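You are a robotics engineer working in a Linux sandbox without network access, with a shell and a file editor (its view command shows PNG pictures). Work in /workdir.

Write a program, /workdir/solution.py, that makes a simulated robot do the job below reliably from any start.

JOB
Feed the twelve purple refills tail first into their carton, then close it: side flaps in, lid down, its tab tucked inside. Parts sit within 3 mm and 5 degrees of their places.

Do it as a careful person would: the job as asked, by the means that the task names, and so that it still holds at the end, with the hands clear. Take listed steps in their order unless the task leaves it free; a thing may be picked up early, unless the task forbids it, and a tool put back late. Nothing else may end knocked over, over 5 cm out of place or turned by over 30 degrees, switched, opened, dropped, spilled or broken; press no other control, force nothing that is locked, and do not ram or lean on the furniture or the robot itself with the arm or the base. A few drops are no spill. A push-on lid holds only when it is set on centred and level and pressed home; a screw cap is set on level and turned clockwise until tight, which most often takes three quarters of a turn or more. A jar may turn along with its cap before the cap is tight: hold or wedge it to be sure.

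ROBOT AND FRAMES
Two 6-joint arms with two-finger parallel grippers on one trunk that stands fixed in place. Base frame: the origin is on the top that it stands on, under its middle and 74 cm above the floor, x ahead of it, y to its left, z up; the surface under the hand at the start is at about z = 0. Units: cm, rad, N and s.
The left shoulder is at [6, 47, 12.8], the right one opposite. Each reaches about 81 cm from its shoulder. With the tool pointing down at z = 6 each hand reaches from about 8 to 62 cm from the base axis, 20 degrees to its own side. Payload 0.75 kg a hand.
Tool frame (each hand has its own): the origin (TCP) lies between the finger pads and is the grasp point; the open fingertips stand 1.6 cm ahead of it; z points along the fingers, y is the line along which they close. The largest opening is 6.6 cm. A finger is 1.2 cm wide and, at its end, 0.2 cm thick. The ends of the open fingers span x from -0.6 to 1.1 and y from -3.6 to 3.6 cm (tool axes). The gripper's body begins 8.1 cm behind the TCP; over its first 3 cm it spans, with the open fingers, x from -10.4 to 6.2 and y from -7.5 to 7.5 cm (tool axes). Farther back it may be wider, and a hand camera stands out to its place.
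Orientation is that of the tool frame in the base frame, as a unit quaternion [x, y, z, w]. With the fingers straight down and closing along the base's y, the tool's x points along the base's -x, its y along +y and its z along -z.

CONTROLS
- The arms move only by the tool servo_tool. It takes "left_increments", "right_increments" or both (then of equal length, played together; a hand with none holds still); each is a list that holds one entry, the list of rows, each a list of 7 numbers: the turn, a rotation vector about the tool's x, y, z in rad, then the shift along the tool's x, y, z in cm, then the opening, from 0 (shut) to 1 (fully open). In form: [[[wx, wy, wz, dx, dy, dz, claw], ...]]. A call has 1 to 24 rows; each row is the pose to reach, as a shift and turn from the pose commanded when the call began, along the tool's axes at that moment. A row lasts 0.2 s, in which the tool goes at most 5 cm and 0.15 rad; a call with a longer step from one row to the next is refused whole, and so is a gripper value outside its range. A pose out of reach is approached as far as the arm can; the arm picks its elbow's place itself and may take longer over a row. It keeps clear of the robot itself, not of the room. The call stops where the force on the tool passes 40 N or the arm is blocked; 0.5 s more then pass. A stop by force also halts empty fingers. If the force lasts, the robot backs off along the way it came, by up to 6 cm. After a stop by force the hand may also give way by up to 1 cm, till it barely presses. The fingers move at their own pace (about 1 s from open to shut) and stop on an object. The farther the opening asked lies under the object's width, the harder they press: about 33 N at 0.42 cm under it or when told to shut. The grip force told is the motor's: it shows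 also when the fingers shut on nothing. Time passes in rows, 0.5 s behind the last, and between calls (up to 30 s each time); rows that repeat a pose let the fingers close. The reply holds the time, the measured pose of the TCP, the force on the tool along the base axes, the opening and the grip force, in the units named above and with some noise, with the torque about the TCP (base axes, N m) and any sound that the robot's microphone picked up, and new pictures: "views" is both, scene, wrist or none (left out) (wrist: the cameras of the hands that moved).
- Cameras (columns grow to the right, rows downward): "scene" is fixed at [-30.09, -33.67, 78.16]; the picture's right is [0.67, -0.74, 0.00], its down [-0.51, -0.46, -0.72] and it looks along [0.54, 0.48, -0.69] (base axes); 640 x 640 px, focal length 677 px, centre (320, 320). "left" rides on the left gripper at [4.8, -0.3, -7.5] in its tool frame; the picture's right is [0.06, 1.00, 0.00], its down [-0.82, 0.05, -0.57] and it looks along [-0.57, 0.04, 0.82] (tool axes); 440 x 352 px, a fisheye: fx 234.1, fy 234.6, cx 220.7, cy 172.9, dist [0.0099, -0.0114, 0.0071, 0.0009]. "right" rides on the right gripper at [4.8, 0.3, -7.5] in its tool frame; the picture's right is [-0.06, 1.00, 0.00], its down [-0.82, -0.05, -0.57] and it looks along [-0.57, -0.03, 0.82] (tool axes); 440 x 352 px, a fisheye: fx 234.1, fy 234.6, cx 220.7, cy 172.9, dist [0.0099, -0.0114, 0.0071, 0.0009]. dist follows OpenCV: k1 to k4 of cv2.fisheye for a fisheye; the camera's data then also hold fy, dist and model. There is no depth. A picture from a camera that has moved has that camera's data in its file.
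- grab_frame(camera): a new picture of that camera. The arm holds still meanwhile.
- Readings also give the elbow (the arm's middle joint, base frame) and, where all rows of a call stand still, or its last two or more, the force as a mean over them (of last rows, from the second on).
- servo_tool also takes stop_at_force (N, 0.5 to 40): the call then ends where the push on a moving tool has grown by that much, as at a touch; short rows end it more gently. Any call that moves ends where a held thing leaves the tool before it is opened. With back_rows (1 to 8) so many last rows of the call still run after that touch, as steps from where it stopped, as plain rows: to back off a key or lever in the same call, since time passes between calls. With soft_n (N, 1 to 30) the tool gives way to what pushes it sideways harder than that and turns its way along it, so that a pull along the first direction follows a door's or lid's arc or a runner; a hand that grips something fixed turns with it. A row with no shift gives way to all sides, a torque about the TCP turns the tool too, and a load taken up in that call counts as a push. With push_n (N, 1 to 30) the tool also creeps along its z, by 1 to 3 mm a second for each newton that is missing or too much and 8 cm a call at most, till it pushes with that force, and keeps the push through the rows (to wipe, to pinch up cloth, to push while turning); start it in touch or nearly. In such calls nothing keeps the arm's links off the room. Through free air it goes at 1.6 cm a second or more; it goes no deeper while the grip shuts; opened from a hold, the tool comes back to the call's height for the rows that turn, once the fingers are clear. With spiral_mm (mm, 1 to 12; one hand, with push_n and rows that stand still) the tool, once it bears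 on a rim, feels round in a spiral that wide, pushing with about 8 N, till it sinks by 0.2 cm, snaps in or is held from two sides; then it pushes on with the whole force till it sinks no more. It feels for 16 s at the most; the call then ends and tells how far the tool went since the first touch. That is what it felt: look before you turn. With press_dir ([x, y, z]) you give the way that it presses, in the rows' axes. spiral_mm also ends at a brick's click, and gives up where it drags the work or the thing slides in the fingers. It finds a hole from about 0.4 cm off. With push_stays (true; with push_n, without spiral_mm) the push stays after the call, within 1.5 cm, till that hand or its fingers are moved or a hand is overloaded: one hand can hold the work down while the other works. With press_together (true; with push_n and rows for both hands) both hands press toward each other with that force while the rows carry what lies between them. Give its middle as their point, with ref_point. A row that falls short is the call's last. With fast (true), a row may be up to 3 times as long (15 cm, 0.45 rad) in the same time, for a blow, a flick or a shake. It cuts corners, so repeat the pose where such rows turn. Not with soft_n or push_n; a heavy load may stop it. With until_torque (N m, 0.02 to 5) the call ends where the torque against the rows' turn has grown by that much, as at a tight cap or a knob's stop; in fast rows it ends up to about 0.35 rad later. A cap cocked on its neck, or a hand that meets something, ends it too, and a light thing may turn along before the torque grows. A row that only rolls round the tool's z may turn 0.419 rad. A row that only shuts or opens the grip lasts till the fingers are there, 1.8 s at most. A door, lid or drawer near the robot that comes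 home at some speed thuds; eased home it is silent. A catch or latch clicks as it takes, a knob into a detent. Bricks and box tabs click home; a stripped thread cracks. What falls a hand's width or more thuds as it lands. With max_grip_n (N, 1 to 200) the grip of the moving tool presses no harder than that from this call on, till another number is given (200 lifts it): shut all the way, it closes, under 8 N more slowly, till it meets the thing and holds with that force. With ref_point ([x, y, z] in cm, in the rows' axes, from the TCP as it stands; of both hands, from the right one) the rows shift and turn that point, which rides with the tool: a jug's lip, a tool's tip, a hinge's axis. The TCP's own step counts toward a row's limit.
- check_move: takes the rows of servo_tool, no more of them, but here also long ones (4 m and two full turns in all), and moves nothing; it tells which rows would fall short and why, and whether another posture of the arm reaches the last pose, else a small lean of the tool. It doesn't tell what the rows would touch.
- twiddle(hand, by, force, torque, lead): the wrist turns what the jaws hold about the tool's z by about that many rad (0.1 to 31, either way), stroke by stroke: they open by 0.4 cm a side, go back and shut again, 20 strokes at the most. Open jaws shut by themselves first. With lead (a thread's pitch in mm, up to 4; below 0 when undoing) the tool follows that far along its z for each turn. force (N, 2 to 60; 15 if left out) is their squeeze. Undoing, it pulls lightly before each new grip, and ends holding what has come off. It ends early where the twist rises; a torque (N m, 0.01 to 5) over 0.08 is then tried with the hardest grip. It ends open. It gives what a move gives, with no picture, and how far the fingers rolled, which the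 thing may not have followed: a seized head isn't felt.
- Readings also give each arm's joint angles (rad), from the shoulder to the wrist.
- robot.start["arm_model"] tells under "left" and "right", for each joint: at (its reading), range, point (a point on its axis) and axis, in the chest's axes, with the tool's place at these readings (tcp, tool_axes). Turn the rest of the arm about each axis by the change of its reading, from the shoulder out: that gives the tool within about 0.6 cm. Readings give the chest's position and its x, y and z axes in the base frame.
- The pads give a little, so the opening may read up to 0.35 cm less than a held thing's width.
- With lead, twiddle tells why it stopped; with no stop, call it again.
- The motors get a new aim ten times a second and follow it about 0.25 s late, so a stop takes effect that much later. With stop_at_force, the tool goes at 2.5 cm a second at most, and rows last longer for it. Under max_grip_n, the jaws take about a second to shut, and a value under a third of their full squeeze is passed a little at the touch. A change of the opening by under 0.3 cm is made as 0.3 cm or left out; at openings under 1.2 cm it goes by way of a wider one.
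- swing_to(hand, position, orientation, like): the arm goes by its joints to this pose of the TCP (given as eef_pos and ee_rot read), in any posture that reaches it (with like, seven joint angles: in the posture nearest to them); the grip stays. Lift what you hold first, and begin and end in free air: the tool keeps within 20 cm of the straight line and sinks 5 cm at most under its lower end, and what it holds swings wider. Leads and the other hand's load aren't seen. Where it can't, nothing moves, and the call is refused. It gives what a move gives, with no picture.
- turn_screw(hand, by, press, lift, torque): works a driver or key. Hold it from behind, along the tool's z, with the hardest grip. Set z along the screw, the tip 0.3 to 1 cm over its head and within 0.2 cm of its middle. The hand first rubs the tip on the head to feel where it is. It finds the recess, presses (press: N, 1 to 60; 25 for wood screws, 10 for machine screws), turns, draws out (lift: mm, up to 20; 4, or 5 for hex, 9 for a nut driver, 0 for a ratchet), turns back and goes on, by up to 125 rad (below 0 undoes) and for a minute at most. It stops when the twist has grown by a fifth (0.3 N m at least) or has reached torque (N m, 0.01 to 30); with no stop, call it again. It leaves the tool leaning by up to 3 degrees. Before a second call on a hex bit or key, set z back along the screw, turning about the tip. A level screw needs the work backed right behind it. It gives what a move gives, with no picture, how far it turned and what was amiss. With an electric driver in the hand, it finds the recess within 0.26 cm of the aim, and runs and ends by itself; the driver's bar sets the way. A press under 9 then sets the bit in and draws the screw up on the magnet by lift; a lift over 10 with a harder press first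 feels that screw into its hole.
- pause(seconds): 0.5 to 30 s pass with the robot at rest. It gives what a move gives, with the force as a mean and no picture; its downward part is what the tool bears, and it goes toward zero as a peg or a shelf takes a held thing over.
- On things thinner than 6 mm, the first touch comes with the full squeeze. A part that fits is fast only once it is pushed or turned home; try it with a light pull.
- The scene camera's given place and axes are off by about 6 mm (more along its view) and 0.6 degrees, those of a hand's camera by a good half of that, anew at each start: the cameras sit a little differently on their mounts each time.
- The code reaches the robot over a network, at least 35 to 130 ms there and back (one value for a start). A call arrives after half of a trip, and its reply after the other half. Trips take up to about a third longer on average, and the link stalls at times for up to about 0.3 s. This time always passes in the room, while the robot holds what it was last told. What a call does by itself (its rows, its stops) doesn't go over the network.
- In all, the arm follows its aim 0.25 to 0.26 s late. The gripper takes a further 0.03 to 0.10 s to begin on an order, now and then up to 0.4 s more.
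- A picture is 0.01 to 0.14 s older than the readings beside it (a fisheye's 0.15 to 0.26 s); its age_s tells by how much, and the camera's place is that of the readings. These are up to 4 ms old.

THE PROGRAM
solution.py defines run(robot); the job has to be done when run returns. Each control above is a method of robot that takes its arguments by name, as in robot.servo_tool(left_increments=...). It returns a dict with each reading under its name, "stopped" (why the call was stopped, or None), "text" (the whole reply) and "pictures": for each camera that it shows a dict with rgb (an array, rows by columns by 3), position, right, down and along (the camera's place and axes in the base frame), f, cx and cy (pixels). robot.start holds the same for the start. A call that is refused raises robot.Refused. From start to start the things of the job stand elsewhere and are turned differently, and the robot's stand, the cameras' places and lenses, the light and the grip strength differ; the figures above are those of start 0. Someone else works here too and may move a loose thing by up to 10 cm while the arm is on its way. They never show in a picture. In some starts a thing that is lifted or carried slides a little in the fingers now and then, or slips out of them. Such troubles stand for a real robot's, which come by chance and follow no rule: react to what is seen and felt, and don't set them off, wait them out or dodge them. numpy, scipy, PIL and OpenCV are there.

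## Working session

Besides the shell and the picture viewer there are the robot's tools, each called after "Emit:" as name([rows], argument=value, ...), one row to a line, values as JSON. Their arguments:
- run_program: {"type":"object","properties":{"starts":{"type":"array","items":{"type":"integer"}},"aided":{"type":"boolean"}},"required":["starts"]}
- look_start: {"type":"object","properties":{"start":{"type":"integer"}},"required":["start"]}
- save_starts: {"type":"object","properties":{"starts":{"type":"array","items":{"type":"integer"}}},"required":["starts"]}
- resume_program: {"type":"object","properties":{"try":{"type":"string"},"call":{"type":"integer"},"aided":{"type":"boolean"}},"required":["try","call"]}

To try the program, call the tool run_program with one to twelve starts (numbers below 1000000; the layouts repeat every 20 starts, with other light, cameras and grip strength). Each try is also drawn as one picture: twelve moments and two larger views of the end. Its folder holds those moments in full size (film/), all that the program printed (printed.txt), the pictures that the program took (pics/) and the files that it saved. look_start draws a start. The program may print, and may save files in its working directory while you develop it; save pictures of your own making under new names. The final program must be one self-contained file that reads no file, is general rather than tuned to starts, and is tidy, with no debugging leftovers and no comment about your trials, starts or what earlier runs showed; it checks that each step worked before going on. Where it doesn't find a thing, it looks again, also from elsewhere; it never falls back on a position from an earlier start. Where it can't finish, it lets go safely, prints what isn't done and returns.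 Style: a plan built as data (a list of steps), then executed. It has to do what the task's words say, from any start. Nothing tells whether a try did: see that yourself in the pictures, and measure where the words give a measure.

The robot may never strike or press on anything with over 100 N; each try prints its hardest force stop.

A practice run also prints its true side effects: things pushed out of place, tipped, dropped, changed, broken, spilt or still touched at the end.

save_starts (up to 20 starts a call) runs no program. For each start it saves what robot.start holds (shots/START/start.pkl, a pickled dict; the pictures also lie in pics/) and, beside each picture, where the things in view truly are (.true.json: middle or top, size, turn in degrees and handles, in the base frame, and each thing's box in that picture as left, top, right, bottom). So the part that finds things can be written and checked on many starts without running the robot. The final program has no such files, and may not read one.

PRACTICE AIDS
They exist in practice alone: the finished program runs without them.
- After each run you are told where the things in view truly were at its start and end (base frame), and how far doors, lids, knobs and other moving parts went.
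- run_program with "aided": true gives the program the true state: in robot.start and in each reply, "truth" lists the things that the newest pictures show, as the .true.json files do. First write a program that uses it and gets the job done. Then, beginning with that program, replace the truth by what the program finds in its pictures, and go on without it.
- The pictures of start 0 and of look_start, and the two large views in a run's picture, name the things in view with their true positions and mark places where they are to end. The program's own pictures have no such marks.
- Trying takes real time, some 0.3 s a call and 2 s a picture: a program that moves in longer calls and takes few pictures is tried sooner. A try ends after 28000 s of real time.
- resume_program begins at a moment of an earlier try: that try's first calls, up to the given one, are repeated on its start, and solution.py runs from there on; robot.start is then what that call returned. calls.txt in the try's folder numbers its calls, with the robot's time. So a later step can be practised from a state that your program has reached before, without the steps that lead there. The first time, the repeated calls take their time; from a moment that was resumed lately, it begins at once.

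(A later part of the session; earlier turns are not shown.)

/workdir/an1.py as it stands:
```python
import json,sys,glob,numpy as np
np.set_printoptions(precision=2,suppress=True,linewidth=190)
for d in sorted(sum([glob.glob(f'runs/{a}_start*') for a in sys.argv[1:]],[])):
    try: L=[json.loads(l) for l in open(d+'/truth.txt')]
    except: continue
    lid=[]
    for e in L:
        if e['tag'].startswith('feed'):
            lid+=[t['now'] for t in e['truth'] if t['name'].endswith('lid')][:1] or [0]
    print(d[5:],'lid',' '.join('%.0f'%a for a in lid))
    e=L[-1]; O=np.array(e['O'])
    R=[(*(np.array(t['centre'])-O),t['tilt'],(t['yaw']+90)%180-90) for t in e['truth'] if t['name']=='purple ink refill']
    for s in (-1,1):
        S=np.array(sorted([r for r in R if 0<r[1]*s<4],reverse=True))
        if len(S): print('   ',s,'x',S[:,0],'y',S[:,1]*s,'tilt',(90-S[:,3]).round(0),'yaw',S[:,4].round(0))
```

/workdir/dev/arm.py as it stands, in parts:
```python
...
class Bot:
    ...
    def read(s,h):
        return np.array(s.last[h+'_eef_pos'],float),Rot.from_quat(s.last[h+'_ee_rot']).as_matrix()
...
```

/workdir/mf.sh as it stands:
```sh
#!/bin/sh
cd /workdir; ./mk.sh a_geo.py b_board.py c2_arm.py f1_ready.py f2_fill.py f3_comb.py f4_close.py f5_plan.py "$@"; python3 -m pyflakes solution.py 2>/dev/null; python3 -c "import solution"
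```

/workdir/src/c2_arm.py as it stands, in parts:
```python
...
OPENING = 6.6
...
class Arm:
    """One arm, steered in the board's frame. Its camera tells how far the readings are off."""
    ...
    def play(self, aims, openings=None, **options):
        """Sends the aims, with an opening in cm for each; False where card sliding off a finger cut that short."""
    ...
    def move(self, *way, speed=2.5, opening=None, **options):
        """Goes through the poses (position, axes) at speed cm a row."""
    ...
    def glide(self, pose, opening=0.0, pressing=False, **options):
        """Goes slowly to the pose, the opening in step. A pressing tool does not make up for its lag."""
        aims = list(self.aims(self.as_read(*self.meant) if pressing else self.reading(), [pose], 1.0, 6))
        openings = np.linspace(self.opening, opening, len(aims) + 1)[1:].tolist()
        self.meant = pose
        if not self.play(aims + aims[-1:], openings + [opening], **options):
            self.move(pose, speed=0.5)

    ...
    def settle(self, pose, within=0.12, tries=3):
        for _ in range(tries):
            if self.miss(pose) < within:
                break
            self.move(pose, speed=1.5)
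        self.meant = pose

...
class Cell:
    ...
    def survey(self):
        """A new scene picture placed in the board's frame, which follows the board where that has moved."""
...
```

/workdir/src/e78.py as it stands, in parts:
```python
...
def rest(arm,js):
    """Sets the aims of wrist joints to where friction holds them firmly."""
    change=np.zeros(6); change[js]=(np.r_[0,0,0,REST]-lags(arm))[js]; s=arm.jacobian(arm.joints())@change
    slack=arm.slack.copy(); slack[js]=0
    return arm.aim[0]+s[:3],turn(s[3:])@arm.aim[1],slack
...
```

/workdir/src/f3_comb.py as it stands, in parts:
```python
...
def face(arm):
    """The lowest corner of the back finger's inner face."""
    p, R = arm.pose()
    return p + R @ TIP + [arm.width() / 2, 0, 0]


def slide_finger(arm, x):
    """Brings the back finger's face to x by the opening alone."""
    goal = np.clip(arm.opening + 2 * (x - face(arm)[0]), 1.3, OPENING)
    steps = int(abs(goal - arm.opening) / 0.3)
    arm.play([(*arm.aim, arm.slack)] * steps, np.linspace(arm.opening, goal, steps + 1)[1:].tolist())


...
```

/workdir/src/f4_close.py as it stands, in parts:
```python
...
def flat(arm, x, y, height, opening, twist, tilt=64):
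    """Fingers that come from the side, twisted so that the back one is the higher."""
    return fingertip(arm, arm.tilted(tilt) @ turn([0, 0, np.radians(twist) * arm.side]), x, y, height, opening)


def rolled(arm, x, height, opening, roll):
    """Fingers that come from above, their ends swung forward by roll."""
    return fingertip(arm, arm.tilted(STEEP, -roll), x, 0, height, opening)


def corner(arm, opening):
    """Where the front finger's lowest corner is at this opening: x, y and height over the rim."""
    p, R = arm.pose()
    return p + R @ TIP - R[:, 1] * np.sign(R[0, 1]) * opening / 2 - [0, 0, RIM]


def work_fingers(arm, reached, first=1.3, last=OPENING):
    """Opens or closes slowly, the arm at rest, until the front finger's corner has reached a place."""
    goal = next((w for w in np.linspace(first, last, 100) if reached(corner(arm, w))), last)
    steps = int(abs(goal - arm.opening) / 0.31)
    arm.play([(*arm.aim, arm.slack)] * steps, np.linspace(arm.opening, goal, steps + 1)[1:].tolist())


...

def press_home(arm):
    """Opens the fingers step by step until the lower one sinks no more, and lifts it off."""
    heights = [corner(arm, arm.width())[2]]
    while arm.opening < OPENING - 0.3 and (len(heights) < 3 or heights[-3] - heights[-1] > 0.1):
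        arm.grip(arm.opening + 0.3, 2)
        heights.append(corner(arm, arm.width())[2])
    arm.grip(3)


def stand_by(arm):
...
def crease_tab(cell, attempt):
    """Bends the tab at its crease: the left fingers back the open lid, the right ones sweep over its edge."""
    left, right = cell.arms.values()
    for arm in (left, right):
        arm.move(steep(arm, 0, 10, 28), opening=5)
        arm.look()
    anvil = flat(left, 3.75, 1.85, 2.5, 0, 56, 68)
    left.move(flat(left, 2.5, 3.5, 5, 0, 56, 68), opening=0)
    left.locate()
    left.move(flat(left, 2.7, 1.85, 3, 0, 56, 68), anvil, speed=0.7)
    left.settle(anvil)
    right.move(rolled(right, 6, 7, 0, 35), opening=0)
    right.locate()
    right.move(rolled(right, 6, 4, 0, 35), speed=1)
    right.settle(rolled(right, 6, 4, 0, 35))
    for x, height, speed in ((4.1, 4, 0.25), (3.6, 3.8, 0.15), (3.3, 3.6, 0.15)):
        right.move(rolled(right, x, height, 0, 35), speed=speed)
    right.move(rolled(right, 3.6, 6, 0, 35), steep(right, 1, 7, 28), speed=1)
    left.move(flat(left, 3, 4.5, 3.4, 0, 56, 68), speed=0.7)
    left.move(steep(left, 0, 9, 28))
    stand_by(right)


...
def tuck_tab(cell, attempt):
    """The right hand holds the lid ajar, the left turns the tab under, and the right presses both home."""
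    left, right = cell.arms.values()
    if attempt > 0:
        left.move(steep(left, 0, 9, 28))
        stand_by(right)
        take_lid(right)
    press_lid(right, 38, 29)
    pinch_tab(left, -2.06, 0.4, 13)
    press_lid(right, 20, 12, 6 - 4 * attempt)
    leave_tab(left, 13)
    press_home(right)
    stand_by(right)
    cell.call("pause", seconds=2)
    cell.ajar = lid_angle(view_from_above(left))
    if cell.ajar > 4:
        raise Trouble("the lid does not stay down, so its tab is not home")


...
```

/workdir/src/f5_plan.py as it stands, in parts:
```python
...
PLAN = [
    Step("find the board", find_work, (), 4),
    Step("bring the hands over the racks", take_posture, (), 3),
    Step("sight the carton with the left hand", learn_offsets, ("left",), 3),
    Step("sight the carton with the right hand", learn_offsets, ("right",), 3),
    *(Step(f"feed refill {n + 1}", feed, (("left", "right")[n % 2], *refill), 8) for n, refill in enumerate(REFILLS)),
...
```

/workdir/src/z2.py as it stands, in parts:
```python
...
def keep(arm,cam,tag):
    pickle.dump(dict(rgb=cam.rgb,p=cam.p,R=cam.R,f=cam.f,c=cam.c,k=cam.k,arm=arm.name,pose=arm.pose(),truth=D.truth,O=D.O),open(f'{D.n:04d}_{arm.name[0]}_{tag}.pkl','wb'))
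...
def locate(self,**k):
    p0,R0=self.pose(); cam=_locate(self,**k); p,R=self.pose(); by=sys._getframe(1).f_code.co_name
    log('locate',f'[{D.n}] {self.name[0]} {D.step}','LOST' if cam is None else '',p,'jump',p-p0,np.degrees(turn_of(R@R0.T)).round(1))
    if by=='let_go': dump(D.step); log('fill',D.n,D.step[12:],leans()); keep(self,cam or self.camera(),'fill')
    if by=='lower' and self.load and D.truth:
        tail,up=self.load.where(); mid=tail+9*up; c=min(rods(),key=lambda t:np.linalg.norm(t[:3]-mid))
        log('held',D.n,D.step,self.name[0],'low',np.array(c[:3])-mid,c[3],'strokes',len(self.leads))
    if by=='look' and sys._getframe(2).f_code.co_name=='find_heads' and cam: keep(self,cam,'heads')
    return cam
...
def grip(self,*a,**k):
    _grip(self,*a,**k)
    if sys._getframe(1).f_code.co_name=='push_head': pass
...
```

```bash
cd /workdir; python3 an1.py 149 | grep lid; for s in 6085 6021; do echo == $s; sed -n '/== bring the/,$p' runs/149_start$s/ob.txt | sed 's/F\[ */[/; s/  */ /g; s/ lef[-0-9]*//; s/ rig[-0-9]*//; s/fingers/f/' | cut -c1-80 | tail -n +6 | tr '\n' '|'; echo; done
```

```text
149_start1384 lid 122 122 122 122 122 121 121 121 121 121 121 120
149_start6000 lid 122 122 122 122 122 122 121 121 121 121 121 120
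149_start6021 lid 122 122 122 122 122 122 122 121 121 121 121 121
149_start6042 lid 122 122 122 122 122 122 122 121 121 121 121 121
149_start6063 lid 122 122 122 122 122 122 121 121 121 121 121 120
149_start6085 lid 122 122 122 122 122 122 122 121 121 121 121 121
149_start6107 lid 122 122 122 122 121 121 121 121 121 121 120 120
149_start6129 lid 122 122 122 122 122 122 121 121 121 121 121 120
149_start6151 lid 122 122 122 122 122 122 122 122 122 121 121 121
149_start6176 lid 122 122 122 121 121 121 121 121 121 120 120 120
== 6085
589 r f [0.3 -1.46 0.89] w4.43 lid18 tuc94 c-0+0 L54332211|591 r f [0.25 -1.5 0.67] w4.91 lid11 tuc89 c-0+0 L54332211|593 r f [0.15 -1.53 0.55] w5.47 lid8 tuc90 c-0-1 L54332211|598 l leave_tab [-3.14 2.95 5.09] w6.59 lid8 tuc88 c-0+0 L54332211|602 r press_home [0.76 -1.35 1.84] w2.95 lid8 tuc88 c-0+0 L54332211|606 TOP 7.8 False False lid8 tuc88 c-0+0|624 r f [0.57 -1.26 1.97] w1.91 lid8 tuc88 c-0+0 L|626 r f [0.52 -1.31 1.54] w2.95 lid8 tuc88 c-0+0 L|639 l f [-2.28 0.09 0.47] w4.99 lid8 tuc88 c-0+0 L|641 l f [-2.16 0.15 0.41] w4.61 lid8 tuc88 c-1+0 L|643 r f [0.1 -1.41 0.95] w4.16 lid8 tuc88 c-1+0 L|645 r f [-0.02 -1.43 0.69] w4.75 lid8 tuc88 c-1+0 L|647 r f [-0.1 -1.48 0.54] w5.69 lid8 tuc88 c-2+0 L|652 l leave_tab [-3.37 2.98 5.02] w6.61 lid8 tuc88 c-1+0 L|656 r press_home [0.41 -1.35 1.82] w3.02 lid8 tuc88 c-1+0 L|660 TOP 7.0 False False lid8 tuc88 c-1+0|679 r f [0.45 -1.26 1.98] w1.96 lid8 tuc88 c-1+0 L|681 r f [0.42 -1.31 1.58] w2.95 lid8 tuc88 c-1+0 L|692 l f [-2.24 -0.12 0.59] w5.29 lid8 tuc88 c-1+0 L|696 l f [-2.09 -0.16 0.47] w4.90 lid8 tuc88 c-1+0 L|698 r f [0.06 -1.4 0.96] w3.92 lid8 tuc88 c-1+0 L|700 r f [0. -1.43 0.8 ] w4.43 lid8 tuc88 c-1+0 L|702 r f [-0.17 -1.46 0.5 ] w6.05 lid8 tuc88 c-1+0 L|707 l leave_tab [-3.27 2.93 5.04] w6.61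 lid8 tuc88 c-1+0 L|710 r press_home [0.21 -1.33 1.74] w3.02 lid0 tuc83 c-0+0 L|714 TOP 2.0 False False lid0 tuc83 c-0+0|
== 6021
597 r f [0.4 -1.4 0.96] w3.95 lid23 tuc91 c-1+0 L322110|599 r f [0.29 -1.45 0.68] w4.60 lid16 tuc86 c-1+0 L322110|601 r f [0.29 -1.46 0.71] w5.17 lid16 tuc86 c-1+0 L322110|606 l leave_tab [-3.23 2.94 5.04] w6.60 lid16 tuc85 c-1+0 L322110|612 r press_home [0.5 -1.35 1.79] w2.98 lid35 tuc40 c-1+0 L543322110|616 TOP 41.9 False False lid44 tuc40 c-1+0|635 r f [0.84 -1.19 2.14] w2.42 lid41 tuc40 c-1+0 L65543322110|637 r f [0.29 -1.35 1.23] w4.12 lid26 tuc40 c-1+0 L5322110|649 l f [-2.35 0.2 0.67] w5.83 lid28 tuc83 c-1+0 L5322110|653 l f [-1.97 0.17 0.32] w5.03 lid27 tuc100 c-0+0 L53221110|655 r f [0.26 -1.36 1.05] w4.85 lid23 tuc100 c-0+0 L5322110|657 r f [0.08 -1.38 0.76] w5.65 lid14 tuc93 c-0-1 L5322110|659 r f [-0.01 -1.4 0.54] w6.53 lid8 tuc89 c-1-1 L5322110|664 l leave_tab [-3.21 2.88 5.07] w6.60 lid6 tuc87 c-1-1 L5322110|666 r press_home [0.58 -1.24 2.03] w2.95 lid6 tuc87 c-1-1 L5322110|670 TOP 5.0 False False lid6 tuc87 c-1-1|687 r f [0.8 -1.26 1.86] w1.80 lid6 tuc87 c-1-1 L|689 r f [0.58 -1.34 1.36] w2.92 lid6 tuc87 c-1-1 L|702 l f [-2.34 -0.01 0.72] w5.22 lid6 tuc87 c-1-1 L|706 l f [-2.12 0.06 0.38] w4.83 lid6 tuc87 c-1-1 L|708 r f [0.41 -1.39 0.96] w3.95 lid6 tuc87 c-1-1 L|710 r f [0.23 -1.43 0.65] w4.70 lid6 tuc87 c-1-1 L|712 r f [-0.03 -1.49 0.21] w5.85 lid-0 tuc83 c-1-1 L|717 l leave_tab [-3.2 2.9 5.07] w6.60 lid-0 tuc83 c-1-1 L|721 r press_home [0.68 -1.29 1.71] w3.02 lid0 tuc83 c-0+0 L|725 TOP 0.0 False False lid0 tuc83 c-0+0|
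```

```bash
cd /workdir; sed -n '/^# -* the closure/,/^# -* the plan/p' final_v2.py
```

```text
# ---------------------------------------------------------------- the closure

PINCH = 4.45               # the opening that stands the tab upright under the lid


def fingertip(arm, R, x, y, height, opening):
    """The pose that has the front finger's lowest corner at x and y, and that high over the rim."""
    across = R[:, 1] * np.sign(R[0, 1])
    return np.array([x, y * arm.side, RIM + height]) + across * opening / 2 - R @ TIP, R


def flat(arm, x, y, height, opening=0.0, twist=10):
    """Fingers that come from the side, twisted so that the back one is the higher."""
    return fingertip(arm, arm.tilted(FLAT) @ turn([0, 0, np.radians(twist) * arm.side]), x, y, height, opening)


def astride(arm, x, height, opening, roll):
    """Fingers astride the lid, rolled so that the back one reaches down to the carton's wall."""
    return fingertip(arm, arm.tilted(STEEP, -roll), x, 0, height, opening)


def stand_by(arm):
    arm.move((np.array([0, 14 * arm.side, 27]), arm.tilted(FLAT)), opening=OPENING)


def view_from_above(arm):
    arm.move(steep(arm, 0, -1, 27), opening=OPENING)
    return arm.look()


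def fold_flap(cell, attempt, hand, x, opening, twist):
    """Sweeps the flap on the hand's side inward with the front finger, which stays on it."""
    arm = cell.arms[hand]
    stand_by(arm)
    cell.survey()
    arm.look()
    arm.move(flat(arm, -3, 6, 2, OPENING, twist))
    arm.locate()
    outside, under, bent, down = (flat(arm, x, y, height, opening, twist)
                                  for y, height in ((5.2, 0.55), (3.6, 0.6), (2.3, 1.3), (1.4, 0.55)))
    arm.move(outside, opening=opening)
    arm.locate()
    arm.settle(outside)
    arm.move(under, bent, speed=0.5)
    arm.move(down, speed=0.5)
    arm.locate()
    arm.settle(down)
    if np.linalg.norm(arm.pose()[0] - down[0]) > 0.7:
        raise Trouble("the finger has not got onto the flap")


def meet_lid(arm):
    """Comes from behind the half-shut lid and leans on it."""
    arm.move(flat(arm, 1.9, 4, 3.4), opening=0)
    arm.move(flat(arm, 1.7, 1.2, 3.3))
    arm.settle(flat(arm, 1.7, 1.2, 3.3))
    arm.glide(flat(arm, 0.1, 1.2, 2.3), pressing=True)


def lid_under(arm):
    """The angle, in degrees, of a lid that leans against the arm's fingertips."""
    p, R = arm.pose()
    x, _, z = p + R @ TIP
    return np.degrees(np.arctan2(z - RIM - 0.33, 2.65 - x))


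def press_lid(arm, depth):
    """Presses until the lid lies flat, and takes the hand away."""
    for extra in (0, 0.5, 1):
        arm.glide(flat(arm, -1.2, 1.2, depth - extra), pressing=True)
        if lid_under(arm) < 1.8:
            break
    arm.glide(flat(arm, -1.2, 1.2, 3), pressing=True)
    stand_by(arm)


def lower_lid(cell, attempt):
    """The left hand's back finger draws the lid over the flaps; the right hand then presses it flat."""
    left, right = cell.arms.values()
    for x, opening, twist in ((-0.6, 4.0, 20), (-0.7, 3.0, 24), (-0.9, 2.1, 24)):
        left.glide(flat(left, x, 1.4, 0.55, opening, twist), opening)
    right.move(flat(right, -0.9, 2.8, 0.9), speed=0.5)
    right.move(flat(right, -0.9, 5, 1.5), speed=1)
    meet_lid(right)
    left.move(flat(left, -0.9, 3, 0.8, 2.8, 24), opening=2.8, speed=0.5)
    left.move(flat(left, -1.2, 5.5, 1.2, 2.8, 24), speed=1)
    right.glide(flat(right, -0.7, 1.2, 1.4), pressing=True)
    press_lid(right, 0.1)
    left.move(steep(left, 0, 7, 27))
    camera = view_from_above(left)
    if lid_angle(camera) > 62 or flap_shows(camera, 1) or flap_shows(camera, -1):
        raise Trouble("the lid does not lie over both flaps")


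def hold_lid(arm, height):
    """Holds the lid ajar under the fingertips."""
    arm.move(flat(arm, -3, 6, 3.4, OPENING), opening=OPENING)
    arm.locate()
    meet_lid(arm)
    arm.glide(flat(arm, -0.8, 1.2, height), pressing=True)
    arm.locate()
    arm.settle(flat(arm, -0.8, 1.2, height))


def pinch_tab(arm, holder, overlap):
    """Squeezes gently from the tab's edge to the back wall, while the holder lets the crease rise.

    The front finger reaches down past a straight tab's edge by overlap, so that its pad takes it.
    """
    above = astride(arm, -3.65, 3.8, OPENING, 15)
    arm.move((above[0] + [0, 4 * arm.side, 0.6], above[1]))
    arm.locate()
    arm.move(above)
    arm.locate()
    arm.settle(above)
    lid = np.radians(lid_under(holder))
    height = np.clip(LID * np.sin(lid) + TAB * np.sin(lid - 0.21) - overlap, 0.5, 1.3)
    beside = astride(arm, -3.55, height, OPENING, 15)
    arm.move(beside, speed=0.8)
    arm.locate()
    arm.settle(beside)
    arm.glide(astride(arm, -2.85, height - 0.15, 5.4, 15), 5.4, pressing=True, max_grip_n=5)
    arm.glide(astride(arm, -2.3, 0.6, PINCH, 13), PINCH, pressing=True)
    for _ in range(4):
        if arm.width() > PINCH + 0.3 and lid_under(holder) < 28:
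            p, R = holder.pose()
            holder.move((p + [0, 0, 0.3], R), speed=0.3)
            arm.grip(PINCH, 6)
    if arm.width() > PINCH + 0.3:
        raise Trouble("the tab does not fold")
    arm.glide(astride(arm, -2.1, 0.35, PINCH, 11), PINCH, max_grip_n=1.5)


def sink_tab(arm, pincher):
    """Lowers the lid until the pinched tab has entered behind the front wall; the pinch then lets go."""
    if lid_under(arm) > 31:
        raise Trouble("the lid stands too high to be pressed")
    arm.glide(flat(arm, -1.0, 1.2, 0.3))
    if lid_under(arm) > 14:
        pincher.grip(PINCH + 0.32)
        arm.glide(flat(arm, -1.0, 1.2, 0), pressing=True)
    if lid_under(arm) > 16:
        raise Trouble("the lid does not go down")
    pincher.glide(astride(pincher, -2.5, 1.5, 5.4, 12), 5.4, pressing=True)
    pincher.move(steep(pincher, 0, 4, 26), opening=OPENING, max_grip_n=200)


def tuck_tab(cell, attempt):
    """The right hand holds the lid ajar, the left pinches the tab under, and the right presses both home."""
    left, right = cell.arms.values()
    height, overlap = (1.4, 0.5) if attempt % 4 == 0 else (1.5, 0.9)     # a tab that was bent before hangs lower
    tucked = attempt > 0 and lid_angle(view_from_above(left)) < 10
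    left.move(steep(left, 0, 12, 28), opening=OPENING)
    cell.survey()
    hold_lid(right, height)
    if not tucked:
        pinch_tab(left, right, overlap)
        sink_tab(right, left)
    press_lid(right, -0.3)
    cell.call("pause", seconds=2)
    if lid_angle(view_from_above(left)) > 4:
        raise Trouble("the lid does not stay down, so its tab is not home")


def clear_hands(cell, attempt):
    for arm in cell.arms.values():
        park(arm)


# ---------------------------------------------------------------- the plan
```

```bash
cd /workdir; python3 - <<'E'
import re
p='src/f5_plan.py'; s=open(p).read()
s=re.sub(r'REFILLS = \[\(1.1.*?\]\n','''REFILLS = [(1.1, 21.6, 2.0), (1.05, 21.6, 2.0), (1.08, 21.3, 1.6), (0.88, 20.8, 1.6), (0.46, 20.2, 1.7), (0.19, 20.1, 1.7),
           (-0.22, 20.1, 1.6), (-0.5, 20.1, 1.6), (-0.9, 20.1, 1.6), (-1.17, 20.1, 1.6), (-1.55, 20.4, 1.6), (-1.8, 20.4, 1.0)]
''',s,count=1,flags=re.S)
open(p,'w').write(s)
p='src/f3_comb.py'; s=open(p).read()
s=re.sub(r'TAILS = \[.*\]','TAILS = [1.82, 1.52, 1.19, 0.87, 0.5, 0.19, -0.18, -0.49, -0.85, -1.16, -1.5, -1.8]',s,count=1)
open(p,'w').write(s)
p='src/c2_arm.py'; s=open(p).read()
s=s.replace("[pose], 1.0, 6))","[pose], 1.0, 14))")
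open(p,'w').write(s)
p='src/f4_close.py'; s=open(p).read()
s=s.replace('''def press_home(arm):
    """Opens the fingers step by step until the lower one sinks no more, and lifts it off."""''','''def press_home(arm, firmer):
    """Opens the fingers step by step until the lower one sinks no more, then by firmer, and lifts it off."""''')
s=s.replace('''    arm.grip(3)

''','''    ease_fingers(arm, min(OPENING, arm.opening + firmer))
    ease_fingers(arm, 3)

''')
s=s.replace('''    goal = next((w for w in np.linspace(first, last, 100) if reached(corner(arm, w))), last)
    steps = int(abs(goal - arm.opening) / 0.31)
    arm.play([(*arm.aim, arm.slack)] * steps, np.linspace(arm.opening, goal, steps + 1)[1:].tolist())
''','''    ease_fingers(arm, next((w for w in np.linspace(first, last, 100) if reached(corner(arm, w))), last))
''')
s=s.replace('    press_home(right)\n','    press_home(right, 0.7 * attempt)\n')
s=s.replace('''    right.move(rolled(right, 6, 4, 0, 35), speed=1)
    right.settle(rolled(right, 6, 4, 0, 35))
    for x, height, speed in ((4.1, 4, 0.25), (3.6, 3.8, 0.15), (3.3, 3.6, 0.15)):''','''    right.move(rolled(right, 6.3, 3.5, 0, 35), speed=1)
    right.settle(rolled(right, 6.3, 3.5, 0, 35))
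    for x, height, speed in ((4.9, 3.6, 0.3), (4.1, 3.9, 0.25), (3.6, 3.8, 0.15), (3.2, 3.6, 0.15)):''')
s=s.replace("anvil = flat(left, 3.75,","anvil = flat(left, 3.68,")
open(p,'w').write(s)
p='src/f3_comb.py'; s=open(p).read()
s=s.replace('''def slide_finger(arm, x):
    """Brings the back finger's face to x by the opening alone."""
    goal = np.clip(arm.opening + 2 * (x - face(arm)[0]), 1.3, OPENING)
    steps = int(abs(goal - arm.opening) / 0.3)
    arm.play([(*arm.aim, arm.slack)] * steps, np.linspace(arm.opening, goal, steps + 1)[1:].tolist())
''','''def ease_fingers(arm, opening):
    """Opens or closes as slowly as the gripper can, the arm at rest."""
    steps = int(abs(opening - arm.opening) / 0.305)
    arm.play([(*arm.aim, arm.slack)] * steps, np.linspace(arm.opening, opening, steps + 1)[1:].tolist())


def slide_finger(arm, x):
    """Brings the back finger's face to x by the opening alone."""
    ease_fingers(arm, np.clip(arm.opening + 2 * (x - face(arm)[0]), 1.3, OPENING))
''')
open(p,'w').write(s)
p='src/z2.py'; s=open(p).read()
s+='''
_crease=crease_tab
def crease2(cell,attempt):
    _crease(cell,attempt); a=cell.arms['right']; v=cell.survey(); keep(a,v,'tabscene'); keep(a,a.look(),'tab'); a=cell.arms['left']; keep(a,a.look(),'tab')
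PLAN[16]=PLAN[16]._replace(action=crease2)
_look=Arm.look
def look(self):
    c=_look(self)
    if sys._getframe(1).f_code.co_name=='crease_tab': keep(self,c,'tab')
    return c
'''
s=s.replace("if by=='look' and sys._getframe(2).f_code.co_name=='find_heads' and cam: keep(self,cam,'heads')","if by=='look' and sys._getframe(2).f_code.co_name in('find_heads','crease_tab') and cam: keep(self,cam,sys._getframe(2).f_code.co_name[-3:])")
open(p,'w').write(s)
E
./mf.sh z2.py; grep -n "REFILLS =" -A2 solution.py
```

```text
1163:REFILLS = [(1.1, 21.6, 2.0), (1.05, 21.6, 2.0), (1.08, 21.3, 1.6), (0.88, 20.8, 1.6), (0.46, 20.2, 1.7), (0.19, 20.1, 1.7),
1164-           (-0.22, 20.1, 1.6), (-0.5, 20.1, 1.6), (-0.9, 20.1, 1.6), (-1.17, 20.1, 1.6), (-1.55, 20.4, 1.6), (-1.8, 20.4, 1.0)]
1165-
```

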